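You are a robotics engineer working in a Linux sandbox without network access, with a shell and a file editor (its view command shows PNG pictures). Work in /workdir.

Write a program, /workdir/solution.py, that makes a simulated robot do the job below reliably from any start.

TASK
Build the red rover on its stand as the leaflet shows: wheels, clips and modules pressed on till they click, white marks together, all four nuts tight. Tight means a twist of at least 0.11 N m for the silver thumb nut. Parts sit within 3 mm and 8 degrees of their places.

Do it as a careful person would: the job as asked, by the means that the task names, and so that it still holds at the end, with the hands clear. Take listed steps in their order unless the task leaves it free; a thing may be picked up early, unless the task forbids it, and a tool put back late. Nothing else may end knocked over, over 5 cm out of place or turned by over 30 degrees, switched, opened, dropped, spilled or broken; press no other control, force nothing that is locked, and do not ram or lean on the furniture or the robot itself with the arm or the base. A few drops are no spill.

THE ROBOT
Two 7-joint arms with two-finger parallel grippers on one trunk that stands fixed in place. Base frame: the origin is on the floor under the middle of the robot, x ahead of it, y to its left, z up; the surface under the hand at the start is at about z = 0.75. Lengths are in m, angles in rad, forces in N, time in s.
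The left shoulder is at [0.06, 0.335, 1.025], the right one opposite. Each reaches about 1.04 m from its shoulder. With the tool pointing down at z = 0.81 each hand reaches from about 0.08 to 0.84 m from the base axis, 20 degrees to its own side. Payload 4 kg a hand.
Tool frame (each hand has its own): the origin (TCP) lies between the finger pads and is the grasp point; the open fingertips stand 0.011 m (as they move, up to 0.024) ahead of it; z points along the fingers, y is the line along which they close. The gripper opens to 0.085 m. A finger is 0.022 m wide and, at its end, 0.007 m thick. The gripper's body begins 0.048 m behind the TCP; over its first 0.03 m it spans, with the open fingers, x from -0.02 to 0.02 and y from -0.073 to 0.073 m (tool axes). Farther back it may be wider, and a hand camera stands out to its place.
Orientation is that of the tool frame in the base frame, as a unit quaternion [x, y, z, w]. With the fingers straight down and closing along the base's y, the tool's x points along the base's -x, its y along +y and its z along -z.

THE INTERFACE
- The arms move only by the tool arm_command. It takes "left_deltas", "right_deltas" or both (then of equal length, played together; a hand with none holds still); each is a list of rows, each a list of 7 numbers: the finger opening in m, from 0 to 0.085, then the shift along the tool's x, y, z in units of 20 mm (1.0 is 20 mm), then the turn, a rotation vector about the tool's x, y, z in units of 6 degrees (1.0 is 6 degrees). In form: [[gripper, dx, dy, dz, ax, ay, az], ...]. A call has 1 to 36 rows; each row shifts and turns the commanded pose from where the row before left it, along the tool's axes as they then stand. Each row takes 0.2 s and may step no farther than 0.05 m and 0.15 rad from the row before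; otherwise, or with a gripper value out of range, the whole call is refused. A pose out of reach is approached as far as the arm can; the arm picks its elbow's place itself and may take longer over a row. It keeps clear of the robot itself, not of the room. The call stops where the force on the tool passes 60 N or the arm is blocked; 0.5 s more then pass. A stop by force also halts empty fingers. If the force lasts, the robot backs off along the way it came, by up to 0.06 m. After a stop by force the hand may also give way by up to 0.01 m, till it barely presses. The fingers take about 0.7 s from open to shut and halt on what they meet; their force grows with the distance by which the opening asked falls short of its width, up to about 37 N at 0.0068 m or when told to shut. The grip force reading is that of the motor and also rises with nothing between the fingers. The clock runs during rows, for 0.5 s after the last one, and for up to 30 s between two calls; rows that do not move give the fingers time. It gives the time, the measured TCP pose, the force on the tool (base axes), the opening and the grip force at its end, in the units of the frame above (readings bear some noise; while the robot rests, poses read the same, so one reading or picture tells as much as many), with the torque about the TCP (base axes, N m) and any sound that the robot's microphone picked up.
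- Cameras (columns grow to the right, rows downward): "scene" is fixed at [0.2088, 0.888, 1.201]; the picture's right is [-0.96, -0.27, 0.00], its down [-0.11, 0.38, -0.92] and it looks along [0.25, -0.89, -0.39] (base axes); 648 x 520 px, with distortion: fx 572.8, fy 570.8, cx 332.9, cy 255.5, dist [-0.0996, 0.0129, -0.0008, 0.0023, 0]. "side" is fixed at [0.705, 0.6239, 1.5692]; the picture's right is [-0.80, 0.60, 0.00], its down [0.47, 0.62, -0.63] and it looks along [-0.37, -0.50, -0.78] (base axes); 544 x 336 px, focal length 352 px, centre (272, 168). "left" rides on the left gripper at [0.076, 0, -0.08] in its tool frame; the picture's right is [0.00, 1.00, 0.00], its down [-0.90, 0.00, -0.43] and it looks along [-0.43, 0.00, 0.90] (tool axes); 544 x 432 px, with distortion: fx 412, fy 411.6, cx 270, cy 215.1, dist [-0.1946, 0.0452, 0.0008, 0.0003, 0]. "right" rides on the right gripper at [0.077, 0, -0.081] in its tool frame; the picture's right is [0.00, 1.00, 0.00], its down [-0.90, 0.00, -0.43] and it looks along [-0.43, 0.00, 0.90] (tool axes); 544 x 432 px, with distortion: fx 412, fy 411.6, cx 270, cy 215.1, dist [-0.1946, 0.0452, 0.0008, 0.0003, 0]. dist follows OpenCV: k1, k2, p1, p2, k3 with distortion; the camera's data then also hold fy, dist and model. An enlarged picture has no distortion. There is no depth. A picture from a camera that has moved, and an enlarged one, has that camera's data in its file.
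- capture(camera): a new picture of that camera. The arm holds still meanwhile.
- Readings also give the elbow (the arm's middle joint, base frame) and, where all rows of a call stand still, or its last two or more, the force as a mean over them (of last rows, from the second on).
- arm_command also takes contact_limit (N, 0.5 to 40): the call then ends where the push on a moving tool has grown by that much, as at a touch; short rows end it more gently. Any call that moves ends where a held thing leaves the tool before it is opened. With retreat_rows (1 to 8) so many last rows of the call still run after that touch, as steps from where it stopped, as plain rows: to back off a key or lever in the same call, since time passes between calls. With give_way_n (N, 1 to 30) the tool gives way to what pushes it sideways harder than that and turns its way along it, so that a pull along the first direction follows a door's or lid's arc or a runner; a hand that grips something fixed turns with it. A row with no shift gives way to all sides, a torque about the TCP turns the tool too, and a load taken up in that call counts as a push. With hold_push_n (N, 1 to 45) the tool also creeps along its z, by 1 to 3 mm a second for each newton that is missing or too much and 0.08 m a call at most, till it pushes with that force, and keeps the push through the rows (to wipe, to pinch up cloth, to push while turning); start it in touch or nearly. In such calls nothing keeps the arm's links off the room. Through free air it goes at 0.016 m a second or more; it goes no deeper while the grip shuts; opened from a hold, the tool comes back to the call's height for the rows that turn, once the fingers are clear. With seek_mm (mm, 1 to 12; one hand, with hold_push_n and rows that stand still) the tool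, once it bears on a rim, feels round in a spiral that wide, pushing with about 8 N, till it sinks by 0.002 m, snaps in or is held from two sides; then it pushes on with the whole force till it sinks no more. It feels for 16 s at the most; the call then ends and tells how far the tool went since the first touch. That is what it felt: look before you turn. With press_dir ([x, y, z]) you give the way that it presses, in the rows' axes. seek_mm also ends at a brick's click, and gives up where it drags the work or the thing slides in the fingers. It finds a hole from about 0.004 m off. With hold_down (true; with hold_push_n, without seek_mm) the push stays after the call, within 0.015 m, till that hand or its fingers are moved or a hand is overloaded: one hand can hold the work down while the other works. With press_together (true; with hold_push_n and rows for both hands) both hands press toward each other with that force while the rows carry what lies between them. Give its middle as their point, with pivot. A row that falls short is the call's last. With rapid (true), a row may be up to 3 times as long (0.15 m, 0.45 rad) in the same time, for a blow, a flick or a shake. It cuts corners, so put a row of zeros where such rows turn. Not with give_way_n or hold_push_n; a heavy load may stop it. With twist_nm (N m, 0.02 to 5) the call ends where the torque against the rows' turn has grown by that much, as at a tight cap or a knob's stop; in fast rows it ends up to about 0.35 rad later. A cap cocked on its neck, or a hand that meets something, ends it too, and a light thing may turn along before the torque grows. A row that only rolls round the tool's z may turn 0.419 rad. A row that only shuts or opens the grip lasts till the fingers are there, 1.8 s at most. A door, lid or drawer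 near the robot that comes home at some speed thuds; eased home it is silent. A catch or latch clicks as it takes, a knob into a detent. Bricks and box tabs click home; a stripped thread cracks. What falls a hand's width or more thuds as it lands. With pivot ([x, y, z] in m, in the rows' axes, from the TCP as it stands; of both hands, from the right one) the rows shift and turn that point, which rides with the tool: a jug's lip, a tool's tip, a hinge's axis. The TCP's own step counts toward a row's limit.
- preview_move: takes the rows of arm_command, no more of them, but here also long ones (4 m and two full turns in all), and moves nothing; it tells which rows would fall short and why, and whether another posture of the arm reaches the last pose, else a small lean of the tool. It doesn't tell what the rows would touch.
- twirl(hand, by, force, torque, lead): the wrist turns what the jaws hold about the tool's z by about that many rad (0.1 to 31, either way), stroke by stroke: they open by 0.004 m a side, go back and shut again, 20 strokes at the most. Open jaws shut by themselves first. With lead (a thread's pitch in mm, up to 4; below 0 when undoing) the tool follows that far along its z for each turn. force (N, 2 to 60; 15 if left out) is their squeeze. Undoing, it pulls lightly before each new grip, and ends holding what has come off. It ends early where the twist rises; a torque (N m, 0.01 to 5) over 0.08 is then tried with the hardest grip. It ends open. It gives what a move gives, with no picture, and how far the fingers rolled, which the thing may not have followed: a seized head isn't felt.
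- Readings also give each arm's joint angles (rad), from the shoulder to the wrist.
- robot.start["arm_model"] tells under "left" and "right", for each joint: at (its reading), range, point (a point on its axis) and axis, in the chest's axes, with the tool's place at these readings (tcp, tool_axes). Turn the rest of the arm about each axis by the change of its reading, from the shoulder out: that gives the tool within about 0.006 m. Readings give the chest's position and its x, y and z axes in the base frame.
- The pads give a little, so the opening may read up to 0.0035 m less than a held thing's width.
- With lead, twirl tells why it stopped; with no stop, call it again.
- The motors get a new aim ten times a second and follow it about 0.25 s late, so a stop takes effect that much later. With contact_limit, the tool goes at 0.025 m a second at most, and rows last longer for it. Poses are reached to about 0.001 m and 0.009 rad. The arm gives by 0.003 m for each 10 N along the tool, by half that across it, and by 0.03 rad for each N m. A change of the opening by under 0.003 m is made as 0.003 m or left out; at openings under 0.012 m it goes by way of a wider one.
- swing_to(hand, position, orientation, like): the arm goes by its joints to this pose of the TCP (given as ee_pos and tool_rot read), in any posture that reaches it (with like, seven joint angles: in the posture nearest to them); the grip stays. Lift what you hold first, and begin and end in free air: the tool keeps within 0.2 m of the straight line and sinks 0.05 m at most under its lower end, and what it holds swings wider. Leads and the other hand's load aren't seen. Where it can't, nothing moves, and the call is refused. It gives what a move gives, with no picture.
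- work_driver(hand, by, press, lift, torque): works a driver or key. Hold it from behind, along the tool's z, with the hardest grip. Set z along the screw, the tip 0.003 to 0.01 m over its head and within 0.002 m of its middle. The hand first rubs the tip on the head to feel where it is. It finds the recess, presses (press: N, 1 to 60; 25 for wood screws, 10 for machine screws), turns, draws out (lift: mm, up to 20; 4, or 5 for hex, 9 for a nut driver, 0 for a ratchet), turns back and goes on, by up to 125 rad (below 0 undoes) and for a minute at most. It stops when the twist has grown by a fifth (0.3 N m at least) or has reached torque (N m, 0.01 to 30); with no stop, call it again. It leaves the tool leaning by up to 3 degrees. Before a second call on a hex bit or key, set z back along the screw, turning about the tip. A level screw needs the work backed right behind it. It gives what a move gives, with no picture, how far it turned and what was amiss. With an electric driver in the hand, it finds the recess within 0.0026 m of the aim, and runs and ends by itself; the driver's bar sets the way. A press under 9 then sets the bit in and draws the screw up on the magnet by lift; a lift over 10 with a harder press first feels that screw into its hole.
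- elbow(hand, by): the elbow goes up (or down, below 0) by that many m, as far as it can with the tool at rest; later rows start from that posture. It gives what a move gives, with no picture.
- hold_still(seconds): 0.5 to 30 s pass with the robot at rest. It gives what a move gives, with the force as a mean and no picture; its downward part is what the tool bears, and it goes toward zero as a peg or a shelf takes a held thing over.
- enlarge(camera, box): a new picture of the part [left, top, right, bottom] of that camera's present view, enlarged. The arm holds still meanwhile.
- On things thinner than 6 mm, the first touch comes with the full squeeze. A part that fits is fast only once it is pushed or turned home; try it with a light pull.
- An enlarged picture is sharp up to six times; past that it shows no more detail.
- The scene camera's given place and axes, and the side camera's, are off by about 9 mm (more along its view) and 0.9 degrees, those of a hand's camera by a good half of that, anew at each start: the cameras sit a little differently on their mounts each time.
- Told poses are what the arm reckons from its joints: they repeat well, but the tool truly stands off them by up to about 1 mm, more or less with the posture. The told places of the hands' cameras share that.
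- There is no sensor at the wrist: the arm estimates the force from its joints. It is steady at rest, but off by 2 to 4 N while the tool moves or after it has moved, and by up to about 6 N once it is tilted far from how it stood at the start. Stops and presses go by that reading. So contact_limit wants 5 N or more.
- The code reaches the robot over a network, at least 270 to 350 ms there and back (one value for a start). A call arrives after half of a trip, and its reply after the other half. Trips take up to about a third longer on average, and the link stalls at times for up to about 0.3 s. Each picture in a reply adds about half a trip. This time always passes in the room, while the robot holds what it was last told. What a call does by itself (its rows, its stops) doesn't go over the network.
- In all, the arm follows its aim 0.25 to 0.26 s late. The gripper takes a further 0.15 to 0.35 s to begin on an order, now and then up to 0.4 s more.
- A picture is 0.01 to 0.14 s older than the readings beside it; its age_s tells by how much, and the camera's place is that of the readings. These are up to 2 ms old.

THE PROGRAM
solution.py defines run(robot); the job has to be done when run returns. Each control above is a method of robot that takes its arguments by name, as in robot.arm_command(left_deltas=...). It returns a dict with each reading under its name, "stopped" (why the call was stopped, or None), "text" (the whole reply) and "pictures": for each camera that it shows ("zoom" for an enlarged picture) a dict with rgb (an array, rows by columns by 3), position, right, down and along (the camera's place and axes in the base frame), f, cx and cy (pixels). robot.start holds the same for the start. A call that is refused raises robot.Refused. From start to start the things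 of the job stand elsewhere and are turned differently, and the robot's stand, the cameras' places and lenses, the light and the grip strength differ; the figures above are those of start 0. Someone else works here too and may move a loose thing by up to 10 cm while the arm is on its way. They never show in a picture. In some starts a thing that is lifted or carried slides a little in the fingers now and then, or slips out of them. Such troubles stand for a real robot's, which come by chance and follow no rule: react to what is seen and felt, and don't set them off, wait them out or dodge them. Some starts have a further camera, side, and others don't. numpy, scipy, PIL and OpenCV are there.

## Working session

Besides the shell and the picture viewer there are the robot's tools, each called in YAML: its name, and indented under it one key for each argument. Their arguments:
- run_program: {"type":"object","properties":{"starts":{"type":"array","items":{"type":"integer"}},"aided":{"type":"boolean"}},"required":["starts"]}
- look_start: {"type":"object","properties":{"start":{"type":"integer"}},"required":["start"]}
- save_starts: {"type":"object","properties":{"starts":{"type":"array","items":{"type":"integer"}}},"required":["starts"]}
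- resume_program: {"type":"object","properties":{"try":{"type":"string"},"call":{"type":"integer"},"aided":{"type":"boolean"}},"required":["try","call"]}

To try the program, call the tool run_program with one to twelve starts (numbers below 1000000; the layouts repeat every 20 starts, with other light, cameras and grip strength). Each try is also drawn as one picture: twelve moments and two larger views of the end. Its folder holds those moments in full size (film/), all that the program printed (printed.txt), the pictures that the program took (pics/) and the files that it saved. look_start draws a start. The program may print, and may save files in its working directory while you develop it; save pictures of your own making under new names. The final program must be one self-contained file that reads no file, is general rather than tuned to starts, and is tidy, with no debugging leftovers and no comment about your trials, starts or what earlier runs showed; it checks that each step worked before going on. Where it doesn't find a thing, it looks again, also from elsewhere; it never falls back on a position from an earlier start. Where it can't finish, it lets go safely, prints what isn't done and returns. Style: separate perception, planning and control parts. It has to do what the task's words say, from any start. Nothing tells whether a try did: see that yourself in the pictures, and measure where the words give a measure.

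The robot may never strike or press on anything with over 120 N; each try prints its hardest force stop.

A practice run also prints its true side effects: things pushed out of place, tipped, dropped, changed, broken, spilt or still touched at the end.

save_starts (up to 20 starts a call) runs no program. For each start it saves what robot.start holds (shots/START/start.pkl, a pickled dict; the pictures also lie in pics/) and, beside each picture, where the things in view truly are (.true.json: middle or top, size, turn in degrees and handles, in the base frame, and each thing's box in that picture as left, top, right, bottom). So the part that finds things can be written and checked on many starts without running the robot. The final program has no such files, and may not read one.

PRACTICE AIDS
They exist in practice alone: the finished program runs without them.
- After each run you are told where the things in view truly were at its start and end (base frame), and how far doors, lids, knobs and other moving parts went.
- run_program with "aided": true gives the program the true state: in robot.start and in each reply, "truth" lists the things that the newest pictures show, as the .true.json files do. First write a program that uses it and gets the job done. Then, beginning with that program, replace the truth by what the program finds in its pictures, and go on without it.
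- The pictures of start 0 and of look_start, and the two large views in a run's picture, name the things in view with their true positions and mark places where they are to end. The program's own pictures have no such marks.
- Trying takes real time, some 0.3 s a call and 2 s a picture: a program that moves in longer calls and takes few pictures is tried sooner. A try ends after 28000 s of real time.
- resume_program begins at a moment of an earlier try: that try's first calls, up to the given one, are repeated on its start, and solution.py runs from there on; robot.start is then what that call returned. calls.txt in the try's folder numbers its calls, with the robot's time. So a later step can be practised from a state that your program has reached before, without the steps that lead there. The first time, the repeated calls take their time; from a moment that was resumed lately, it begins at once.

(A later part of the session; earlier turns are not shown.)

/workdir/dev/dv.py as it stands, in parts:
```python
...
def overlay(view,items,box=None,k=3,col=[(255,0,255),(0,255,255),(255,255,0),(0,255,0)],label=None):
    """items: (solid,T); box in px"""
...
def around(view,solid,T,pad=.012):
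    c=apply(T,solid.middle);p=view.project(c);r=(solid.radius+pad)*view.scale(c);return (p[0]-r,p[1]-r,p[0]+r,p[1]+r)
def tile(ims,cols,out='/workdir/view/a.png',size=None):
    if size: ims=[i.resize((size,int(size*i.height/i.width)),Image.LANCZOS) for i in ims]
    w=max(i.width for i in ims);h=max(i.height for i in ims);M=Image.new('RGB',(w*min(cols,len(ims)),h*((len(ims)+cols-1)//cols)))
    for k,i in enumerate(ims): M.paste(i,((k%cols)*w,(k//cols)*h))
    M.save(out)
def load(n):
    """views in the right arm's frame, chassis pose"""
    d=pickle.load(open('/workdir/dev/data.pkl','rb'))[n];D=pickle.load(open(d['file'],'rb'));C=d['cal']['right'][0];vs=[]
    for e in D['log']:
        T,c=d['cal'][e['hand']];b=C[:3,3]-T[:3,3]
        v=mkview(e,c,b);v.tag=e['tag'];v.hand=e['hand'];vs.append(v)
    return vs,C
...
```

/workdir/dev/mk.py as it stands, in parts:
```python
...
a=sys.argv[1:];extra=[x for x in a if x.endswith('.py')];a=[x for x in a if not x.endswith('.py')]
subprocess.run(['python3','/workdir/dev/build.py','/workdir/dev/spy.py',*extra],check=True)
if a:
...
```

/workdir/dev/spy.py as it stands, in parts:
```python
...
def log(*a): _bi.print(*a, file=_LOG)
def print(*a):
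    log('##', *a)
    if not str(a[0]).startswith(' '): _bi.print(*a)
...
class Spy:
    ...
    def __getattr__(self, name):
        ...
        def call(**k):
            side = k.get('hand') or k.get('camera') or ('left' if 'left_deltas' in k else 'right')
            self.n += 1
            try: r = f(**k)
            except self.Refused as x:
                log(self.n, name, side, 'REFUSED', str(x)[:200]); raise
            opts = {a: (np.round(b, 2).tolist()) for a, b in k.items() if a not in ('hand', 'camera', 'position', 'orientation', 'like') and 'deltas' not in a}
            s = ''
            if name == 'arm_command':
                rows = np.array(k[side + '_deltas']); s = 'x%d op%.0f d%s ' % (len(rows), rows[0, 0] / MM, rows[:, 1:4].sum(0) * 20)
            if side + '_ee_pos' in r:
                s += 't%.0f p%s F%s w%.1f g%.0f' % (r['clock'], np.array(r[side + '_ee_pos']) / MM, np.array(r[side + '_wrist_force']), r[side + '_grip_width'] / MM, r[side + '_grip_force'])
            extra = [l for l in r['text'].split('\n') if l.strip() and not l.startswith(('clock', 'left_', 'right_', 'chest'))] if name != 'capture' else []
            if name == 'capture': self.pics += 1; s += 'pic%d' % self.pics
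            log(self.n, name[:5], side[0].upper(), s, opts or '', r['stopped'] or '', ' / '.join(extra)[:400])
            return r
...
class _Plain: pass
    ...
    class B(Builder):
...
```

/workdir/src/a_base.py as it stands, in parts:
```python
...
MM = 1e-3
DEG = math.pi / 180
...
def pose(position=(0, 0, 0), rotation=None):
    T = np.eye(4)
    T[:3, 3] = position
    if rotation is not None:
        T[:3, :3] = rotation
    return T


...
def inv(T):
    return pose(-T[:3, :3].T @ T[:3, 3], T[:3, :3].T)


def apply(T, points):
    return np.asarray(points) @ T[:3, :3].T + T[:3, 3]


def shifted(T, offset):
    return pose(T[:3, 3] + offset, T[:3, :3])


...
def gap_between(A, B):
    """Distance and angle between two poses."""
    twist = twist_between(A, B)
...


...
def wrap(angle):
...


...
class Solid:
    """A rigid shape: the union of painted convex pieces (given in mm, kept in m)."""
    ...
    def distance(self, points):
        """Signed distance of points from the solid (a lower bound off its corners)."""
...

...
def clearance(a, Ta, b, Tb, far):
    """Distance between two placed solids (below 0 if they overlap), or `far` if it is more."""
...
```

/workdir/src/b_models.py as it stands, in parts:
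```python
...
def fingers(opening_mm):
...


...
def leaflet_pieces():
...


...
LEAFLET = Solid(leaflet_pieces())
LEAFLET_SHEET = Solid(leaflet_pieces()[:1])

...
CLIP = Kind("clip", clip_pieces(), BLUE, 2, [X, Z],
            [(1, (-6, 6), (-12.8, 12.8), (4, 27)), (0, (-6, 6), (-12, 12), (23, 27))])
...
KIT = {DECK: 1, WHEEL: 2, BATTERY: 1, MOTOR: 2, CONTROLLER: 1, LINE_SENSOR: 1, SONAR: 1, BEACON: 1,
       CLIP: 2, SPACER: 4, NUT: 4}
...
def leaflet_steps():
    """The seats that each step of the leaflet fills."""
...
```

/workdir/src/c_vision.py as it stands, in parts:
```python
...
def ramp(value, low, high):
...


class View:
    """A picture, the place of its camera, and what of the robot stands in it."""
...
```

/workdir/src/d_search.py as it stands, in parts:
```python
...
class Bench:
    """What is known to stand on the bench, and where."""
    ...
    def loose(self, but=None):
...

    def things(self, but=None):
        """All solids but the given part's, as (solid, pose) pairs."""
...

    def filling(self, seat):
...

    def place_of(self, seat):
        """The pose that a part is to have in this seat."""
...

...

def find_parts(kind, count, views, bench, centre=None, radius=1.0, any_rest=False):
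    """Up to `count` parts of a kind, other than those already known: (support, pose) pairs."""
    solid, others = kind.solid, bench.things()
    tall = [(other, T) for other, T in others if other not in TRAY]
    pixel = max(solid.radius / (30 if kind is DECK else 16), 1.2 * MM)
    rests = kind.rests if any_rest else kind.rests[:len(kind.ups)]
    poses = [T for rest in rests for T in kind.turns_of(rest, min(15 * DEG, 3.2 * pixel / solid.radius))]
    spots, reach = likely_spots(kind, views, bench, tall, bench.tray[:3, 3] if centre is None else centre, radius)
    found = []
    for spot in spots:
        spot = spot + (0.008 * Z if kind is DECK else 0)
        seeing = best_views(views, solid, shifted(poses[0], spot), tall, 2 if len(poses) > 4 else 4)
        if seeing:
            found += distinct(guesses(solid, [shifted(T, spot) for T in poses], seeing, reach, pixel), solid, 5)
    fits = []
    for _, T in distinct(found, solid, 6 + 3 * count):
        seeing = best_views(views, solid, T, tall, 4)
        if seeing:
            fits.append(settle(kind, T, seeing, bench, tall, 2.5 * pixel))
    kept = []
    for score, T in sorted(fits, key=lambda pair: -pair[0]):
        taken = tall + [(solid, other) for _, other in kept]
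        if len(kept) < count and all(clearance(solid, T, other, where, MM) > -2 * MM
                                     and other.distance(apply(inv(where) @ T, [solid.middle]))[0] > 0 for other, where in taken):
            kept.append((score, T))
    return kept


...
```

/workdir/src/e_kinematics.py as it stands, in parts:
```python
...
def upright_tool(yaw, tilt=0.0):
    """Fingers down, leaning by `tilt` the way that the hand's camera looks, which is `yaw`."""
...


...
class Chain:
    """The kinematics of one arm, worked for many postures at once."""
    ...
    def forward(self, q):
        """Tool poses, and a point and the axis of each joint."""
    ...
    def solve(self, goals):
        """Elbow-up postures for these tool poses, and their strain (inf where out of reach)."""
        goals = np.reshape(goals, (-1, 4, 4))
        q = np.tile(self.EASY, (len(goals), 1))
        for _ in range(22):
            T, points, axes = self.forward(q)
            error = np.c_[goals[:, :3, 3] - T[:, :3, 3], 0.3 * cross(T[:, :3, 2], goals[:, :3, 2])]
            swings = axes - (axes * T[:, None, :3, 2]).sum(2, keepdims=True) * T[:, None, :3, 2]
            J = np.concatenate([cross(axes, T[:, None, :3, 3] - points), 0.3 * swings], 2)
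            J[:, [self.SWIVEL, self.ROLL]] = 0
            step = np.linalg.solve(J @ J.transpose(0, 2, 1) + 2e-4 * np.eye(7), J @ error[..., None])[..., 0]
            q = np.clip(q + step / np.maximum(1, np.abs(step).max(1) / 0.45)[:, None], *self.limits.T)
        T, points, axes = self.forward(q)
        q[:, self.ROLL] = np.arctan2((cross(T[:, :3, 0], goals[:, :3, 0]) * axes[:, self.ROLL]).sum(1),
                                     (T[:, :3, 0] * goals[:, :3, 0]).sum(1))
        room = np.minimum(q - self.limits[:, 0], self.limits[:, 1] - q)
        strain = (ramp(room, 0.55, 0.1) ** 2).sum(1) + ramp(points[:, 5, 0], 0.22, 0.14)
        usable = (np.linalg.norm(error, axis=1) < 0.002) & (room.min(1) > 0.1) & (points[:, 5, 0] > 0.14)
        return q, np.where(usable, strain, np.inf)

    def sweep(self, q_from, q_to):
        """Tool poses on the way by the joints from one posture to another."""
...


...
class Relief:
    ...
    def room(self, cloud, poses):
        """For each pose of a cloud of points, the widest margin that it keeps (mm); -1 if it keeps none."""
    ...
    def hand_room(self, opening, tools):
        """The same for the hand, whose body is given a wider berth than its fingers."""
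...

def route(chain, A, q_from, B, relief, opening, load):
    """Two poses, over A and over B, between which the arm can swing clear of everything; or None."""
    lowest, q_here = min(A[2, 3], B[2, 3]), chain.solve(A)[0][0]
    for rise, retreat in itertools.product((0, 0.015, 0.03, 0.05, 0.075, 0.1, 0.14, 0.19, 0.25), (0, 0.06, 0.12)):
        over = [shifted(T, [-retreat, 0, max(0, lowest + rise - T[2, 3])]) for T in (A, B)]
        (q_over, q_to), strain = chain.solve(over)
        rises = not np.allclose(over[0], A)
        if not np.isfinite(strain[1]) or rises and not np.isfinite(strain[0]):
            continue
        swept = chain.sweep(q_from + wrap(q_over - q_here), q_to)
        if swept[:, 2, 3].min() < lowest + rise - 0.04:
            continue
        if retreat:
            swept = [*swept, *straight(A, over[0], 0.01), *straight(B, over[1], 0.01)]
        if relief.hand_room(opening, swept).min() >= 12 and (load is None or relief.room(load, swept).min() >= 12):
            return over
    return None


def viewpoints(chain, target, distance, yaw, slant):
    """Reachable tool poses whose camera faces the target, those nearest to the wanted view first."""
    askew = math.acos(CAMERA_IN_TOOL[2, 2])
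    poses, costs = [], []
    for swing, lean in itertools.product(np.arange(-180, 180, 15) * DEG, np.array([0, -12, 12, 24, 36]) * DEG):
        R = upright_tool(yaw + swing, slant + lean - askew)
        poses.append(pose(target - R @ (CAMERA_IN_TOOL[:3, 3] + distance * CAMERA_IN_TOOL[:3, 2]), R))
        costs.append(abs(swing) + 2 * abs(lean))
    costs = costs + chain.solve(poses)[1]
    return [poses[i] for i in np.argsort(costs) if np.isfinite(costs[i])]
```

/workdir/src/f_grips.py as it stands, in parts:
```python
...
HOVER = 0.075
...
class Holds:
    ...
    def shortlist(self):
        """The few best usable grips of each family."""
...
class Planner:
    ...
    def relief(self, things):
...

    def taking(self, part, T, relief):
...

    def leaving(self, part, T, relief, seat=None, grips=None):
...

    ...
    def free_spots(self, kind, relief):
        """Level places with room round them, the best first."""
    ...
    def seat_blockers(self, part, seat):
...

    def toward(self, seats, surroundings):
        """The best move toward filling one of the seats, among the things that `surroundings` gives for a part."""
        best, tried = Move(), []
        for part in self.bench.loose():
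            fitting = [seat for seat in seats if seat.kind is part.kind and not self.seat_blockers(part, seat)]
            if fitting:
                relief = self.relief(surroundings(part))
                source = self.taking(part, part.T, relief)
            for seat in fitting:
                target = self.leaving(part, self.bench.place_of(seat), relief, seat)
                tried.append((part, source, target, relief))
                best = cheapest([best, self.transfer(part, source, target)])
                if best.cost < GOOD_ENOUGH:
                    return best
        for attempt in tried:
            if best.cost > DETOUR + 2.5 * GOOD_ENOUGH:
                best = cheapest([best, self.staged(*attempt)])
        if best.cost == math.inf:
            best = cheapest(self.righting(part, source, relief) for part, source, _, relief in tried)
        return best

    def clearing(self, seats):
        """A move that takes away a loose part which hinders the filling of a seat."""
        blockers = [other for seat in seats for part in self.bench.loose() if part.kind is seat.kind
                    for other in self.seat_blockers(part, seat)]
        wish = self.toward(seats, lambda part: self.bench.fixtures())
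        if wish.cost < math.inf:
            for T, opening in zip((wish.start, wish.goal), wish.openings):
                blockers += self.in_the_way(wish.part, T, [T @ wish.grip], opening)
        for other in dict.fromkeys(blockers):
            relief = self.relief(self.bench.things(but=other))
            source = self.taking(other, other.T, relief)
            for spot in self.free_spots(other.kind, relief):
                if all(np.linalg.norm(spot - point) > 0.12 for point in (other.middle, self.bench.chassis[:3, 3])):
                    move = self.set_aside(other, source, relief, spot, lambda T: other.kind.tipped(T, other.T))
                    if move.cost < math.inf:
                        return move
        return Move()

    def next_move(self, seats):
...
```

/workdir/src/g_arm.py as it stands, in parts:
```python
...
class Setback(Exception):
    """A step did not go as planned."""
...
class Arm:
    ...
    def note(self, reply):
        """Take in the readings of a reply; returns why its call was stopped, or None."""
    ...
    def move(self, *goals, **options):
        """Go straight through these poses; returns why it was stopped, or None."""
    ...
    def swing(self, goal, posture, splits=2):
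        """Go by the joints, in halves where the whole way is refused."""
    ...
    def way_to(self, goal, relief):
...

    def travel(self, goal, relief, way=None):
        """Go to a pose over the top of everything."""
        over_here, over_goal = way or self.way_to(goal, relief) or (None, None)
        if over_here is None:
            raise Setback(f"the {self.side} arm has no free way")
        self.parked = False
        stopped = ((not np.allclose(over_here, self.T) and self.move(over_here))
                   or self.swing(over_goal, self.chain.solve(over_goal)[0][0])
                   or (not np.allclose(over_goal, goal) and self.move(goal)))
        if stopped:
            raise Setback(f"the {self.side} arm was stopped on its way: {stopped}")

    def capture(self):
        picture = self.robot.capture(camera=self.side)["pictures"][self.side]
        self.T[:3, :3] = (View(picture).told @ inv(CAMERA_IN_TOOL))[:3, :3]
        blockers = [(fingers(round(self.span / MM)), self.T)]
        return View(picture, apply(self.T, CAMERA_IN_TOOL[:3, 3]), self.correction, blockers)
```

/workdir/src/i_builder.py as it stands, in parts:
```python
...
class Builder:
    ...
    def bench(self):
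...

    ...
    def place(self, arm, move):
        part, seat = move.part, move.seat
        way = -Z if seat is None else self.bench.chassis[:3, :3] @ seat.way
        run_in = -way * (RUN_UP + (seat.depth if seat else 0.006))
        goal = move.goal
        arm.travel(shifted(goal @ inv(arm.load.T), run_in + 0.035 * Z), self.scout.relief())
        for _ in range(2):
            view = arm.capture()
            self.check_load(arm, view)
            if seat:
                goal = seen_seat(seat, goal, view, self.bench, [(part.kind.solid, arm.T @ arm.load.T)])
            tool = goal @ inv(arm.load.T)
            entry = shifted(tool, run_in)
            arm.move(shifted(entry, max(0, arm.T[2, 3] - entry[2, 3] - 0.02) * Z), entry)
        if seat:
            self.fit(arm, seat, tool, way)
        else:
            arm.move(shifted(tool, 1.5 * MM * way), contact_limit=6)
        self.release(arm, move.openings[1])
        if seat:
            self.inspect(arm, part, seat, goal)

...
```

```bash
cd /workdir/dev; export OMP_NUM_THREADS=1; cat >> dv.py <<'E'
def state(run,n=None):
    """bench, chains, steps from a dev run's saved state"""
    A=pickle.load(open(glob.glob(f'/workdir/runs/{run}*/states.pkl')[0],'rb'));S=A[max(A) if n is None else n]
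    steps=leaflet_steps();seats=[s for st in steps for s in st];b=Bench(S['chassis']);b.tray,b.leaflet=S['tray'],S['leaflet']
    for p,d in zip(b.parts,S['parts']): p.__dict__.update(d,kind=p.kind,seat=None if d['seat'] is None else seats[d['seat']])
    st=S['start'];chains=[Chain(st['arm_model'][s],pose(st['chest position'],np.transpose(st['chest axes']))) for s in('right','left')]
    return b,chains,steps
KINDS={k.name:k for k in KIT}
def fits(run):
    out=[]
    for tag,n,d,items in pickle.load(open(glob.glob(f'/workdir/runs/{run}*/fits.pkl')[0],'rb')):
        v=View.__new__(View);v.__dict__.update(d);v.blockers=[(fingers(o),T) for o,T in d['blockers']]
        out.append((tag,n,v,[(KINDS[k],T) for k,T in items]))
    return out
E
cat > t16.py <<'E'
from dv import *
b,ch,steps=state('011_start2');P=Planner(b,ch);m=P.next_move([s for s in steps[0] if not b.filling(s)])
print(m.hand,m.cost);R=P.relief(b.things());B=shifted(m.start@m.grip,HOVER*Z);c=ch[m.hand]
A=pose([.3,.55,1.1],upright_tool(-100*DEG));qa=c.solve(A)[0][0];print(qa,c.solve(B))
for rise in (0,.05,.1,.2,.25):
    o=shifted(B,rise*Z);q,s=c.solve(o);sw=c.sweep(qa,q[0]);print(rise,s,sw[:,2,3].min()-o[2,3],R.hand_room(.085,sw).min(),R.hand_room(.085,o))
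b,ch,steps=state('011_start1');P=Planner(b,ch)
for p in b.loose():
    if p.kind is CLIP:
        print(p.middle,[len(P.seat_blockers(p,s)) for s in steps[1]]);R=P.relief(b.things(p));src=P.taking(p,p.T,R);print(src.shortlist.sum(),[P.leaving(p,b.place_of(s),R,s).shortlist.sum() for s in steps[1]],len(P.free_spots(CLIP,R)))
E
python3 t16.py; grep -A3 -E '===|inspect' ../runs/011_start1/log.txt | grep -E '===|inspect'; grep -E '===|inspect' ../runs/011_start2/log.txt | head -4
```

```text
1 5.774581785847348
[-0.747  0.031  0.     1.654 -0.     1.456 -0.65 ] (array([[ 1.23 ,  1.088,  0.   ,  1.22 ,  1.361,  0.985, -2.152]]), array([0.]))
0 [0.] -1.83313271179264e-05 12 [12]
0.05 [0.] -1.498615780348711e-05 12 [12]
0.1 [0.] -1.14119050090844e-05 12 [12]
0.2 [0.] -4.190902989753553e-06 12 [12]
0.25 [0.] -0.00940749345222125 12 [12]
[ 0.391 -0.269  0.761] [0, 0]
0 [np.int64(72), np.int64(54)] 7
[ 0.391 -0.269  0.761] [0, 0]
0 [np.int64(72), np.int64(54)] 7
=== motor seat [-33.5 -46.   11.2] L cost 4.4 w65 open[77. 70.] 45^>45v from [546.8 126.2 765. ] to [493.3  16.3 792. ] (1s)
##    inspect (0.553820174057861, 0.9649122807017544) [  0.9   0.9   0.4 -16.   -5.6   7.4]
=== motor seat [-33.5  46.   11.2] R cost 4.8 w65 open[77. 73.] 45v>45^ from [ 544.8 -195.6  764.8] to [493.4 -75.7 792. ] (0s)
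##    inspect (0.5851630236907484, 1.0) [-0.1 -0.1  0.9 13.6 -5.6 -1.9]
=== motor seat [-33.5 -46.   11.2] L cost 4.2 w65 open[77. 70.] 30^>60v from [522.8  79.2 764.4] to [493.5 -34.  791.5] (1s)
##    inspect (0.5507664262850318, 0.9195402298850575) [ 0.4  0.3  0.5 -2.9 -1.3 10.5]
=== motor STAGE L cost 5.8 w65 open[77. 73.] 60^>30v from [ 545.4 -241.7  764.5] to [ 544.9 -240.   766.1] (2s)
=== motor STAGE L cost 5.8 w65 open[77. 73.] 60^>30v from [ 545.4 -241.7  764.5] to [ 544.9 -240.   766.1] (2s)
```

```bash
cd /workdir; export OMP_NUM_THREADS=1
python3 - <<'E'
p='src/e_kinematics.py';t=open(p).read()
i=t.index('def route(');j=t.index('def viewpoints(')
t=t[:i]+'''def route(chain, A, q_from, B, relief, opening, load):
    """Poses, the first over A and the last over B, between which the arm can swing clear of everything."""
    lowest, q_here = min(A[2, 3], B[2, 3]), chain.solve(A)[0][0]
    options = itertools.product((0, 0.015, 0.03, 0.05, 0.075, 0.1, 0.14, 0.19, 0.25),
                                ((1, True), (2, True), (2, False), (4, True), (4, False)))
    for rise, (legs, direct) in sorted(options, key=lambda option: option[0] + 0.035 * option[1][0]):
        ends = np.array([shifted(T, max(0, lowest + rise - T[2, 3]) * Z) for T in (A, B)])
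        (q_first, q_last), strain = chain.solve(ends)
        q_first = q_from + wrap(q_first - q_here)
        stops = chain.forward(np.linspace(q_first, q_last, legs + 1))[0]
        axes = slice(0 if direct else 2, 3)
        stops[:, axes, 3] = np.linspace(*ends[:, axes, 3], legs + 1)
        stops[[0, -1]] = ends
        postures, strain = chain.solve(stops)
        postures[0] = q_first
        if not np.isfinite(strain[int(np.allclose(ends[0], A)):]).all():
            continue
        sweeps = [chain.sweep(a, b) for a, b in zip(postures, postures[1:])]
        if all(swept[:, 2, 3].min() > swept[[0, -1], 2, 3].min() - 0.04 and relief.hand_room(opening, swept).min() >= 12
               and (load is None or relief.room(load, swept).min() >= 12) for swept in sweeps):
            return list(stops)
    return None


'''+t[j:]
t=t.replace('''        strain = (ramp(room, 0.55, 0.1) ** 2).sum(1) + ramp(points[:, 5, 0], 0.22, 0.14)
        usable = (np.linalg.norm(error, axis=1) < 0.002) & (room.min(1) > 0.1) & (points[:, 5, 0] > 0.14)
''','''        ahead, across = points[:, 5, 0], -np.sign(self.points[0, 1]) * points[:, 5, 1]
        strain = (ramp(room, 0.55, 0.1) ** 2).sum(1) + ramp(ahead, 0.22, 0.14) + ramp(across, 0.1, 0.36)
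        usable = (np.linalg.norm(error, axis=1) < 0.002) & (room.min(1) > 0.1) & (ahead > 0.14) & (across < 0.36)
''')
open(p,'w').write(t)

p='src/g_arm.py';t=open(p).read()
i=t.index('    def travel(');j=t.index('    def capture(')
t=t[:i]+'''    def travel(self, goal, relief, stops=None):
        """Go to a pose over the top of everything."""
        stops = stops or self.way_to(goal, relief)
        if not stops:
            raise Setback(f"the {self.side} arm has no free way")
        self.parked = False
        stopped = ((not np.allclose(stops[0], self.T) and self.move(stops[0]))
                   or any(self.swing(stop, self.chain.solve(stop)[0][0]) for stop in stops[1:])
                   or (not np.allclose(stops[-1], goal) and self.move(goal)))
        if stopped:
            raise Setback(f"the {self.side} arm was stopped on its way: {self.reply['stopped']}")

'''+t[j:]
t=t.replace('''    def capture(self):
''','''    def capture(self):
        self.note(self.robot.hold_still(seconds=0.5))
''')
open(p,'w').write(t)

p='src/b_models.py';t=open(p).read()
t=t.replace("""LEAFLET_SHEET =""","""LEAFLET_BERTH = Solid([(np.vstack([points + 12 * np.array(way) for way in itertools.product((-1, 1), repeat=3)]), paint)
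                       for points, paint in leaflet_pieces()])
LEAFLET_SHEET =""")
open(p,'w').write(t)
p='src/f_grips.py';t=open(p).read()
t=t.replace("relief = self.relief(surroundings(part))","relief = self.relief([*surroundings(part), (LEAFLET_BERTH, self.bench.leaflet)])")
t=t.replace("relief = self.relief(self.bench.things(but=other))","relief = self.relief([*self.bench.things(but=other), (LEAFLET_BERTH, self.bench.leaflet)])")
open(p,'w').write(t)
p='src/d_search.py';t=open(p).read()
t=t.replace('''        if len(kept) < count and all(clearance(solid, T, other, where, MM) > -2 * MM
                                     and other.distance(apply(inv(where) @ T, [solid.middle]))[0] > 0 for other, where in taken):
''','''        if len(kept) < count and not any(overlaps(solid, T, other, where) for other, where in taken):
''')
t=t.replace('''def find_parts(''','''def overlaps(solid, T, other, where):
    """Whether two placed solids would have to be in the same place."""
    middle = apply(inv(where) @ T, [solid.middle])
    return (clearance(solid, T, other, where, MM) < -2 * MM or other.distance(middle)[0] < 0
            or np.linalg.norm(middle - other.middle) < 0.8 * (solid.high - solid.low).min())


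def find_parts(''')
open(p,'w').write(t)
p='src/i_builder.py';t=open(p).read()
t=t.replace('''            arm.move(shifted(entry, max(0, arm.T[2, 3] - entry[2, 3] - 0.02) * Z), entry)
''','''            shift, angle = gap_between(arm.T, entry)
            if shift > 0.7 * MM or angle > 0.008:
                arm.move(*([shifted(entry, 0.015 * Z)] if shift > 0.02 else []), entry)
''')
open(p,'w').write(t)
p='dev/spy.py';t=open(p).read()
t=t.replace("('clock', 'left_', 'right_', 'chest')","('clock', 'left_', 'right_', 'chest', 'left joints', 'right joints')")
t=t.replace("            log(self.n, name[:5]","            if name != 'hold_still' or extra: log(self.n, name[:5]")
open(p,'w').write(t)
E
python3 -c "
import pickle
for s in '012': print(sorted(pickle.load(open(f'runs/011_start{s}/states.pkl','rb'))))"; python3 dev/mk.py 011_start0 71
```

```text
[45, 52, 71]
[45, 63, 84]
[45, 63]
2086 lines
```

resume_program:
  try: "011_start0"
  call: 71

```text
start 0: the program ran to its end; ended at 1841 s after 575 calls; force stops 0; side effects: none; picture: runs/012_start0/film.png
truly, at the start (base frame, m): gear motor middle [0.303, 0.011, 0.77], turned 82.0 degrees; gear motor middle [0.539, 0.11, 0.775], turned -70.0 degrees; rover battery middle [0.465, 0.185, 0.766], turned 180.0 degrees; deck spacer middle [0.505, 0.408, 0.771], turned -57.0 degrees; deck spacer middle [0.396, 0.436, 0.771], turned -84.0 degrees; deck spacer middle [0.469, 0.256, 0.776], turned 40.0 degrees; deck spacer middle [0.478, 0.294, 0.776], turned 83.0 degrees; rover deck middle [0.557, -0.402, 0.777], turned 80.0 degrees; drive wheel middle [0.384, -0.17, 0.766], turned -70.0 degrees; drive wheel middle [0.441, 0.11, 0.766], turned 32.0 degrees; motor clip middle [0.317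, -0.204, 0.766], turned -105.0 degrees; motor clip middle [0.316, -0.07, 0.766], turned -104.0 degrees; silver thumb nut middle [0.635, 0.33, 0.757], turned -138.0 degrees; silver thumb nut middle [0.496, 0.359, 0.762], turned -88.0 degrees; silver thumb nut middle [0.661, 0.243, 0.757], turned 122.0 degrees; silver thumb nut middle [0.359, 0.296, 0.762], turned -14.0 degrees
truly, at the end (base frame, m): gear motor middle [0.497, -0.025, 0.804], turned -179.0 degrees; gear motor middle [0.496, 0.077, 0.792], turned -179.0 degrees; rover battery middle [0.466, 0.235, 0.766], turned -179.0 degrees; deck spacer middle [0.504, 0.447, 0.771], turned -74.0 degrees; deck spacer middle [0.396, 0.446, 0.771], turned -67.0 degrees; deck spacer middle [0.469, 0.306, 0.776], turned 40.0 degrees; deck spacer middle [0.478, 0.344, 0.776], turned 83.0 degrees; rover deck middle [0.563, -0.351, 0.777], turned 81.0 degrees; drive wheel middle [0.529, -0.103, 0.766], turned -59.0 degrees; drive wheel middle [0.442, 0.16, 0.766], turned 33.0 degrees; motor clip middle [0.494, 0.066, 0.797], turned 1.0 degrees; motor clip middle [0.505, 0.004, 0.794], turned -176.0 degrees; silver thumb nut middle [0.635, 0.33, 0.757], turned -138.0 degrees; silver thumb nut middle [0.495, 0.409, 0.762], turned -87.0 degrees; silver thumb nut middle [0.661, 0.243, 0.757], turned 122.0 degrees; silver thumb nut middle [0.359, 0.345, 0.762], turned -13.0 degrees
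Setback: the wheel is not where it was
Setback: no way was found to fit the wheel
Setback: no way was found to fit the wheel
Setback: no way was found to fit the wheel
Setback: no way was found to fit the wheel
Setback: no way was found to fit the wheel
Setback: no way was found to fit the wheel
Setback: no way was found to fit the wheel
Setback: no way was found to fit the wheel
Setback: no way was found to fit the wheel
Setback: no way was found to fit the wheel
CRASH _run(SPY)
         ~~~~^^^^^
  File "solution.py", line 1987, in run
    builder.build()
    ~~~~~~~~~~~~~^^
  File "solution.py", line 1863, in build
    self.advance(self.open_seats(step))
    ~~~~~~~~~~~~^^^^^^^^^^^^^^^^^^^^^^^
  File "solution.py", line 1878, in advance
    raise Setback(f"no way was found to fit the {seats[0].kind.name}")
<run_path>.Setback: no way was found to fit the wheel
```

```bash
cd /workdir; grep -v '^      err' runs/012_start0/log.txt | cut -c1-240 | sed -n '1,150p'
```

```text
=== motor STAGE R cost 7.9 w65 open[77. 73.] 0>0 from [303.1  10.7 759.3] to [ 715.1 -350.9  759.3] (12s)
73 swing L t290 p[ 298.9  551.  1099.1] F[ 0.5 -1.9 -0.8] w84.8 g0   
74 swing R t297 p[298.9  11.1 853.2] F[ 1.4 -1.  -1.1] w85.3 g0   
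76 captu R pic1   
   sight motor 0.59 [0.4 0.  0.2 4.7 0.7 6.4]
77 arm_c R x1 op77 d[0. 0. 0.] t301 p[299.1  11.  853.4] F[ 1.4 -1.  -1. ] w77.2 g0   
78 arm_c R x1 op77 d[ 0.3 -0.6 19.7] t302 p[299.9  12.3 833.9] F[ 0.8  0.4 -0.3] w77.2 g0   
79 arm_c R x2 op77 d[-0.2  1.1 55.2] t305 p[299.   10.9 778.7] F[0.2 0.3 0.5] w77.2 g0 {'contact_limit': 8}  
80 arm_c R x1 op0 d[0. 0. 0.] t307 p[299.3  11.1 779.2] F[-0.3  0.5  1.9] w64.8 g37   
81 arm_c R x3 op0 d[  -0.    -0.2 -100. ] t309 p[299.3  11.  879.6] F[ 0.4 -1.3 -3.4] w64.8 g37   
82 swing R t311 p[403.1 -78.5 878.6] F[-0.5  0.2  0.6] w64.8 g37   
83 swing R t313 p[ 507.8 -167.9  879.2] F[-1.9 -0.1 -1.2] w64.8 g37   
84 swing R t315 p[ 612.  -257.7  878.5] F[-0.8 -0.2 -0.2] w64.8 g36   
85 swing R t317 p[ 716.5 -347.8  878.8] F[-0.3  1.3  0.2] w64.8 g37   
86 arm_c R x2 op0 d[-0.8 -0.1 54.8] t318 p[ 717.4 -346.6  824. ] F[ 0.3  0.1 -0.8] w64.8 g37   
88 captu R pic2   
   held motor 0.60 tool axes [ 0.2  0.2 -0.3 -0.8  7.6  0.3]
89 arm_c R x2 op0 d[ 0.9  0.2 35.7] t322 p[ 717.1 -347.2  788.8] F[ 2.  -0.5 -1.3] w64.8 g36   
91 captu R pic3   
   held motor 0.61 tool axes [0.  0.  0.  0.6 6.2 0.9]
92 arm_c R x1 op0 d[ 0.4 -0.  11.6] t325 p[ 717.8 -347.2  779.1] F[-0.3 -1.5  2.8] w64.8 g36 {'contact_limit': 6}  
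93 arm_c R x1 op73 d[0. 0. 0.] t326 p[ 716.7 -347.5  777.1] F[ 1.5 -2.  -0.7] w74.0 g0   
94 arm_c R x2 op73 d[ -1.6   0.3 -75. ] t328 p[ 717.3 -347.4  852.7] F[ 0.  -0.1 -2.2] w74.0 g0   
=== motor seat [-33.5  46.   11.2] R cost 4.1 w65 open[77. 73.] 60^>30v from [ 715.7 -350.8  759.6] to [493.6 -76.9 791.4] (0s)
95 arm_c R x1 op85 d[0. 0. 0.] t329 p[ 717.6 -347.3  852.3] F[ 0.3 -0.1 -1.4] w84.8 g0   
96 arm_c R x1 op85 d[ -0.3   0.1 -15. ] t330 p[ 717.3 -347.3  866.8] F[-0.7 -1.4 -0.8] w84.8 g0   
97 swing R t344 p[ 706.6 -367.2  867.6] F[-1.2  2.2 -1.1] w84.8 g0   
98 arm_c R x1 op85 d[-11.2  -0.2   6.8] t345 p[ 706.4 -366.3  854.5] F[-0.1 -0.3 -1.4] w84.8 g0   
100 captu R pic4   
   sight motor 0.57 [-0.4  0.9 -0.2 -0.2 -1.7 -1.3]
101 arm_c R x1 op77 d[0. 0. 0.] t348 p[ 706.4 -366.4  854.2] F[-0.2 -0.2 -1.5] w76.8 g0   
102 arm_c R x1 op77 d[-17.   -0.6  10.3] t349 p[ 706.8 -366.6  834.5] F[ 0.1  0.5 -0.8] w76.8 g0   
103 arm_c R x2 op77 d[-47.6  -1.3  27.9] t352 p[ 705.4 -365.   778.8] F[ 0.5 -0.5 -0.3] w76.8 g0 {'contact_limit': 8}  
104 arm_c R x1 op0 d[0. 0. 0.] t354 p[ 705.3 -365.2  779.3] F[ 0.3 -0.3 -0.2] w64.8 g37   
105 arm_c R x3 op0 d[ 86.8  -0.2 -49.6] t356 p[ 705.  -364.3  879.5] F[ 1.4  0.  -1.3] w64.8 g37   
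106 swing R t362 p[ 599.3 -231.   879.3] F[ 0.4 -0.1 -0.7] w64.8 g37   
107 swing R t368 p[494.5 -96.4 879.4] F[ 0.5 -1.  -1.2] w64.8 g37   
108 arm_c R x1 op0 d[11.4 -0.  19.1] t369 p[494.8 -97.1 856.9] F[ 0.8 -1.3 -0.1] w64.8 g37   
110 captu R pic5   
   held motor 0.61 tool axes [-0.2 -1.   0.6  0.  -9.  -5.1]
   seat [ 0.   0.1  0.5 -1.4  0.4 -0. ]
111 arm_c R x2 op0 d[16.4  1.1 29.5] t373 p[493.1 -96.7 823. ] F[ 0.6 -0.1  2.5] w64.8 g36   
113 captu R pic6   
   held motor 0.52 tool axes [ 0.2 -0.1 -0.2  0.9 -3.3  2.6]
   seat [ 0.   0.1  0.3 -0.2 -0.   0.5]
114 arm_c R x1 op0 d[ 6.5 -0.4 12.4] t376 p[493.8 -96.6 810.9] F[-0.4 -1.9  4.3] w64.8 g37 {'contact_limit': 10}  
##    missing -0.1
115 arm_c R x1 op73 d[0. 0. 0.] t378 p[493.7 -96.6 810.8] F[ 0.1 -1.8  0.5] w74.0 g0   
116 arm_c R x2 op73 d[-36.4   0.2 -65.6] t379 p[493.5 -97.1 883.8] F[ 1.6 -0.1 -1.1] w74.0 g0   
117 arm_c R x1 op85 d[0. 0. 0.] t380 p[493.3 -96.7 884.5] F[ 1.4 -0.8 -1.2] w84.8 g0   
119 captu R pic7   
##    inspect (0.5328349842973379, 1.0) [-0.1 -1.   0.4  6.3  1.2 -7.8]
=== clip seat [-36. -46.   0.] L cost 1.5 w26 open[37.6 33.6] 12>0 from [ 319.6 -205.   752.7] to [496.1  15.1 780.2] (1s)
120 swing R t390 p[ 300.1 -549.8 1100.2] F[ 0.7  0.6 -0.2] w84.8 g0   
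121 swing L t396 p[ 310.6 -202.3  863.1] F[ 0.1 -1.6  0.6] w84.8 g0   
123 captu L pic8   
   sight clip 0.65 [ 0.3  0.4  0.  -9.6 15.6  1.9]
124 arm_c L x1 op38 d[0. 0. 0.] t400 p[ 310.7 -202.3  863.4] F[-0.1 -1.9  0.3] w38.0 g0   
125 arm_c L x1 op38 d[-0.6  3.5 19.8] t401 p[ 311.6 -202.3  842.9] F[ 0.3 -1.9  0.5] w38.0 g0   
126 arm_c L x2 op38 d[-0.9 11.3 53.4] t404 p[ 311.3 -201.4  788.2] F[-0.9 -1.6  0. ] w38.0 g0 {'contact_limit': 8}  
127 arm_c L x1 op0 d[0. 0. 0.] t406 p[ 311.5 -201.3  788.8] F[-0.3 -1.4  0.1] w25.6 g37   
128 arm_c L x2 op0 d[  0.2  -9.8 -49. ] t408 p[ 310.3 -202.   838.7] F[ 0.2 -2.  -0.4] w25.6 g37   
129 swing L t413 p[494.9  15.6 878.9] F[-0.2 -2.  -0.5] w25.6 g37   
131 captu L pic9   
   held clip 0.58 tool axes [-0.7  0.2 -0.2  2.4  5.   3.3]
   seat [ 0.8  0.1  0.7 -0.3 -0.2 -2.3]
132 arm_c L x2 op0 d[ 1.4 -0.7 34.3] t416 p[496.2  16.  844.2] F[ 0.6 -0.5 -0.7] w25.6 g37   
134 captu L pic10   
   held clip 0.59 tool axes [-0.6  0.1  0.7 -2.7 -1.   1.4]
   seat [ 0.  -0.1  0.2  0.7  0.1 -0.4]
135 arm_c L x1 op0 d[ 0.8  0.1 -0.7] t419 p[496.5  15.9 845. ] F[ 0.2  0.4 -1.4] w25.6 g37   
136 arm_c L x1 op0 d[ 0.4 -0.2 28.1] t421 p[496.6  15.4 822.6] F[ 0.  -0.8 -0.5] w25.6 g37 {'contact_limit': 10} stopped in row 1 (left hand): the force on the tool changed by as much as was asked; the commanded pose now lies on the row's l
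##    missing 4.2
137 arm_c L x6 op0 d[0. 0. 0.] t423 p[497.1  15.  822.5] F[-5.8  5.1 20.9] w25.6 g37 {'hold_push_n': 20, 'press_dir': [-0.0, -0.01, 1.0]}  
##    pressed 20 missing 4.1
138 arm_c L x6 op0 d[0. 0. 0.] t425 p[497.6  14.9 822.4] F[-7.4  5.1 32.9] w25.6 g37 {'hold_push_n': 32, 'press_dir': [-0.01, -0.01, 1.0]}  
##    pressed 32 missing 4.0
139 arm_c L x6 op0 d[0. 0. 0.] t427 p[497.9  14.7 822.2] F[-11.    8.1  44.9] w25.6 g36 {'hold_push_n': 45, 'press_dir': [-0.01, -0.01, 1.0]}  
##    pressed 45 missing 3.8
140 arm_c L x1 op34 d[0. 0. 0.] t430 p[499.2  14.8 822.1] F[-0.2 -1.1  0. ] w33.5 g0   
141 arm_c L x2 op34 d[  0.9   0.6 -75. ] t431 p[497.6  16.2 870.2] F[ 0.4 -1.7 -1. ] w33.5 g0   
142 arm_c L x1 op85 d[0. 0. 0.] t433 p[497.9  15.4 870.3] F[ 1.  -0.6 -0.2] w85.3 g0   
144 captu L pic11   
##    inspect (0.3341967598468574, 0.9148936170212766) [-0.2 -1.3 -1.2 -9.3 -8.5 -1.1]
=== clip seat [-36.  46.   0.] R cost 1.4 w26 open[37.6 33.6] 20v>15v from [317.8 -72.3 751.7] to [496.1 -76.9 780.2] (0s)
145 swing L t440 p[ 298.8  550.9 1099.6] F[-0.8 -0.9  0.3] w85.3 g0   
146 swing R t445 p[311.1 -67.  863.9] F[-0.1  0.4  0.8] w84.8 g0   
148 captu R pic12   
   sight clip 0.70 [ 0.5  0.6  0.2  8.5 20.5 88.9]
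=== clip seat [-36.  46.   0.] L cost 1.3 w26 open[37.6 33.6] 10>0 from [318.3 -71.7 751.8] to [496.1 -76.9 780.2] (0s)
149 swing R t453 p[ 299.5 -549.7 1100.2] F[ 1.8 -0.5  0.7] w84.8 g0   
150 swing L t458 p[310.7 -69.3 859.7] F[ 0.3 -1.3  0.4] w85.3 g0   
152 captu L pic13   
   sight clip 0.43 [ -2.8   3.5  -2.   59.  171.2  96.5]
=== clip seat [-36.  46.   0.] R cost 1.6 w26 open[37.6 33.6] 15v>15v from [315.4 -68.1 749.8] to [496.1 -76.9 780.2] (0s)
153 swing L t466 p[ 298.3  550.8 1099.8] F[ 0.9 -1.5 -0.8] w85.3 g0   
154 swing R t470 p[315.8 -64.3 868. ] F[ 1.6 -1.4  0.1] w84.8 g0   
156 captu R pic14   
   sight clip 0.33 [ -1.2  -2.1   0.    0.2   0.2 -72.3]
157 arm_c R x1 op38 d[0. 0. 0.] t474 p[316.  -64.7 868.2] F[ 1.  -0.9 -0.9] w37.6 g0   
158 arm_c R x1 op38 d[ 2.8 -0.5 20.2] t475 p[315.1 -67.4 846.9] F[ 2.1 -0.5  1.3] w37.6 g0   
159 arm_c R x2 op38 d[14.3 -0.2 52. ] t478 p[314.6 -67.5 793.9] F[1.8 0.3 1. ] w37.6 g0 {'contact_limit': 8}  
160 arm_c R x1 op0 d[0. 0. 0.] t480 p[314.9 -66.6 795.2] F[0.6 0.9 3.2] w26.8 g36   
161 arm_c R x3 op0 d[-25.6   0.  -96.7] t482 p[314.9 -67.1 894.4] F[1.5 0.1 1.8] w26.8 g36   
162 swing R t485 p[499.7 -76.7 895.1] F[-1.4 -0.9  1. ] w26.8 g37   
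163 arm_c R x1 op0 d[ 2.2 -0.   7.9] t486 p[500.2 -76.7 886.9] F[ 0.  -0.3  1.7] w26.8 g36   
165 captu R pic15   
   held clip 0.37 tool axes [ -1.5   0.1  -0.7 -14.2  -6.8  17.1]
   seat [ 0.6 -0.1  0.5 -0.1  0.1 -1.4]
166 arm_c R x2 op0 d[10.4  0.8 34.2] t489 p[501.6 -77.2 850.7] F[-0.6 -0.5  1.2] w26.8 g37   
168 captu R pic16   
   held clip 0.36 tool axes [ -1.4   0.3   0.2 -10.4 -78.4   5.7]
   seat [-0.1 -0.1  0.2  0.  -1.4 -0.1]
169 arm_c R x1 op0 d[-2.1  0.6 -0.1] t492 p[499.3 -78.  851.6] F[-0.8 -0.2 -0.1] w26.8 g37   
170 arm_c R x1 op0 d[ 4.8  0.5 27.3] t494 p[499.8 -77.  844.8] F[-1.7  0.4 -0.7] w26.0 g37 {'contact_limit': 10} stopped in row 1 (right hand): the force on the tool changed by as much as was asked; the commanded pose now lies on the row's 
##    missing 19.5
171 arm_c R x6 op0 d[0. 0. 0.] t496 p[500.3 -77.  841.4] F[-4.9 -2.2 19.4] w26.0 g36 {'hold_push_n': 20, 'press_dir': [0.17, 0.03, 0.98]}  
##    pressed 20 missing 16.1
172 arm_c R x6 op0 d[0. 0. 0.] t498 p[500.7 -76.6 841.3] F[-6.7 -2.6 31.2] w26.0 g36 {'hold_push_n': 32, 'press_dir': [0.17, 0.03, 0.99]}  
##    pressed 32 missing 16.0
173 arm_c R x6 op0 d[0. 0. 0.] t500 p[502.2 -75.7 835.6] F[-7.  -4.5 44.7] w25.6 g37 {'hold_push_n': 45, 'press_dir': [0.16, 0.04, 0.99]}  
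##    pressed 45 missing 10.3
174 arm_c R x1 op34 d[0. 0. 0.] t502 p[503.6 -75.8 836.5] F[-1.2 -0.7  1.4] w33.5 g0   
175 arm_c R x2 op34 d[-11.8  -3.1 -74. ] t504 p[500.6 -78.  885.4] F[-0.4 -1.2  1.7] w33.5 g0   
176 arm_c R x1 op85 d[0. 0. 0.] t506 p[499.8 -77.5 885.8] F[-0.1 -1.4  1.7] w85.3 g0   
178 captu R pic17   
##    inspect (0.2354556812194671, 0.9148936170212766) [ 2.   0.9 -1.2 26.7 20.3 50.3]
=== wheel seat [-55.   66.   11.2] R cost 1.7 w56 open[68.2 64.2] 45v>45^ from [ 383.7 -171.   754.5] to [514.9 -97.9 792.4] (1s)
179 swing R t511 p[ 389.1 -179.1  856.1] F[ 1.  -0.1 -1.3] w85.3 g0   
181 captu R pic18   
   sight wheel 0.77 [ 0.7 -0.2  0.7 -0.7 -0.7 -9.3]
182 arm_c R x1 op68 d[0. 0. 0.] t514 p[ 389.2 -179.1  856.3] F[ 1.1  0.  -1.3] w68.4 g0   
183 arm_c R x1 op68 d[14.3 -0.  13.6] t516 p[ 388.4 -179.5  836.6] F[ 0.1 -0.5  1.4] w68.4 g0   
184 arm_c R x2 op68 d[39.3 -0.9 38.6] t519 p[ 390.  -179.2  780.7] F[ 0.1 -1.6  1.9] w68.4 g0 {'contact_limit': 8}  
185 arm_c R x1 op0 d[0. 0. 0.] t521 p[ 389.8 -179.2  781. ] F[ 0.3 -1.6  1.7] w55.5 g36   
186 arm_c R x2 op0 d[-52.9   0.2 -53.1] t522 p[ 390.3 -179.8  856.5] F[ 1.5 -0.6  0.6] w55.5 g37   
187 swing R t532 p[ 514.2 -138.2  855.9] F[-0.2 -0.2 -0.6] w55.5 g36   
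188 arm_c R x1 op0 d[-13.1   0.3  13.7] t534 p[ 514.2 -137.5  836.5] F[ 0.4 -1.   0.1] w55.5 g36   
190 captu R pic19   
   held wheel 0.64 tool axes [-0.1 -0.3  0.6 -0.5  5.2  0.5]
   seat [ 0.6  0.2  0.8 -0.2  0.  -0. ]
191 arm_c R x2 op0 d[-24.2   1.4  23.2] t537 p[ 515.6 -137.7  803.9] F[ 1.2  0.4 -0.5] w55.5 g36   
193 captu R pic20   
   held wheel 0.65 tool axes [ 0.1  0.  -0.1 -0.3  1.6  0.3]
   seat [ 0.1  0.5  0.8 -0.1 -0.4  0.8]
194 arm_c R x1 op0 d[11.4 -0.3 11. ] t541 p[ 515.8 -127.3  804.6] F[ 0.6 -1.1  0.8] w55.5 g36 {'contact_limit': 10} stopped in row 1 (right hand): the force on the tool changed by as much as was asked; the commanded pose now lies on the row
##    missing 3.9
195 arm_c R x6 op0 d[0. 0. 0.] t543 p[ 515.9 -118.4  803.4] F[ -4.3 -19.    5.7] w55.5 g36 {'hold_push_n': 20, 'press_dir': [0.71, -0.01, 0.71]}  
##    pressed 20 missing -5.0
196 arm_c R x6 op0 d[0. 0. 0.] t545 p[518.5 -97.9 807.2] F[ -0.3 -18.8   8.2] w55.5 g37 {'hold_push_n': 32, 'press_dir': [0.72, -0.01, 0.69]}  
```

```bash
cd /workdir/dev; export OMP_NUM_THREADS=1; cat > fv.py <<'E'
"""python3 fv.py run n1 n2 ... : overlays of the fits at these calls (raw | fitted)"""
from dv import *
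F=fits(sys.argv[1]);ims=[];pad=float(os.environ.get('PAD',.015)) if (os:=__import__('os')) else 0
for n in map(int,sys.argv[2:]):
    E=[f for f in F if f[1]==n];f=next((f for f in E if f[3]),E[0]);v=f[2]
    if f[3]:
        k,T=f[3][-1];b=around(v,k.solid,T,pad);s=420/(b[2]-b[0])
        ims+=[overlay(v,[],b,s,label=f'{n} {f[0]}'),overlay(v,[(k.solid,T)],b,s)]
    else: ims.append(overlay(v,[],(56,0,488,432),420/432,label=f'{n}'))
tile(ims,int(os.environ.get('COLS',4)))
E
python3 fv.py 012 131 134 144 178 148 152; grep -E '^(136|194) ' ../runs/012_start0/log.txt | cut -c100-; grep -v '^      err' ../runs/012_start0/log.txt | cut -c1-200 | sed -n '151,162p'
```

```text
t_limit': 10} stopped in row 1 (left hand): the force on the tool changed by as much as was asked; the commanded pose now lies on the row's line, as far along as the tool got stopped in row 1 (left hand): the force on the tool changed by as much as was asked; the commanded pose now lies on the row's line, as far along as the tool got
tact_limit': 10} stopped in row 1 (right hand): the force on the tool changed by as much as was asked; the commanded pose now lies on the row's line, as far along as the tool got stopped in row 1 (right hand): the force on the tool changed by as much as was asked; the commanded pose now lies on the row's line, as far along as the tool got
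##    pressed 32 missing -25.5
197 arm_c R x6 op0 d[0. 0. 0.] t547 p[519.4 -59.5 807.3] F[  0.9 -16.8   9.9] w55.5 g36 {'hold_push_n': 45, 'press_dir': [0.72, -0.02, 0.7]}  
##    pressed 45 missing -63.9
198 arm_c R x1 op64 d[0. 0. 0.] t549 p[518.9 -59.5 807.2] F[ 1.3 -2.4  0.9] w64.3 g0   
199 arm_c R x2 op64 d[ 52.5  -0.1 -53.5] t550 p[515.6 -51.4 880.3] F[ 0.4 -0.5  0. ] w64.3 g0   
200 arm_c R x1 op85 d[0. 0. 0.] t552 p[515.7 -51.4 879.9] F[ 0.5 -0.3  0.1] w85.3 g0   
202 captu R pic21   
##    inspect (0.0, 0.0) [0. 0. 0. 0. 0. 0.]
=== wheel seat [-55.  -66.   11.2] L cost 1.7 w56 open[68.2 64.2] 45v>46^ from [440.8 109.3 755.2] to [515.2  34.6 793.6] (0s)
203 swing R t559 p[ 299.6 -550.6 1099.7] F[1.  0.3 0.8] w85.3 g0   
204 swing L t563 p[446.3 117.3 856.3] F[ 0.7 -0.2 -2.6] w85.3 g0   
206 captu L pic22   
```

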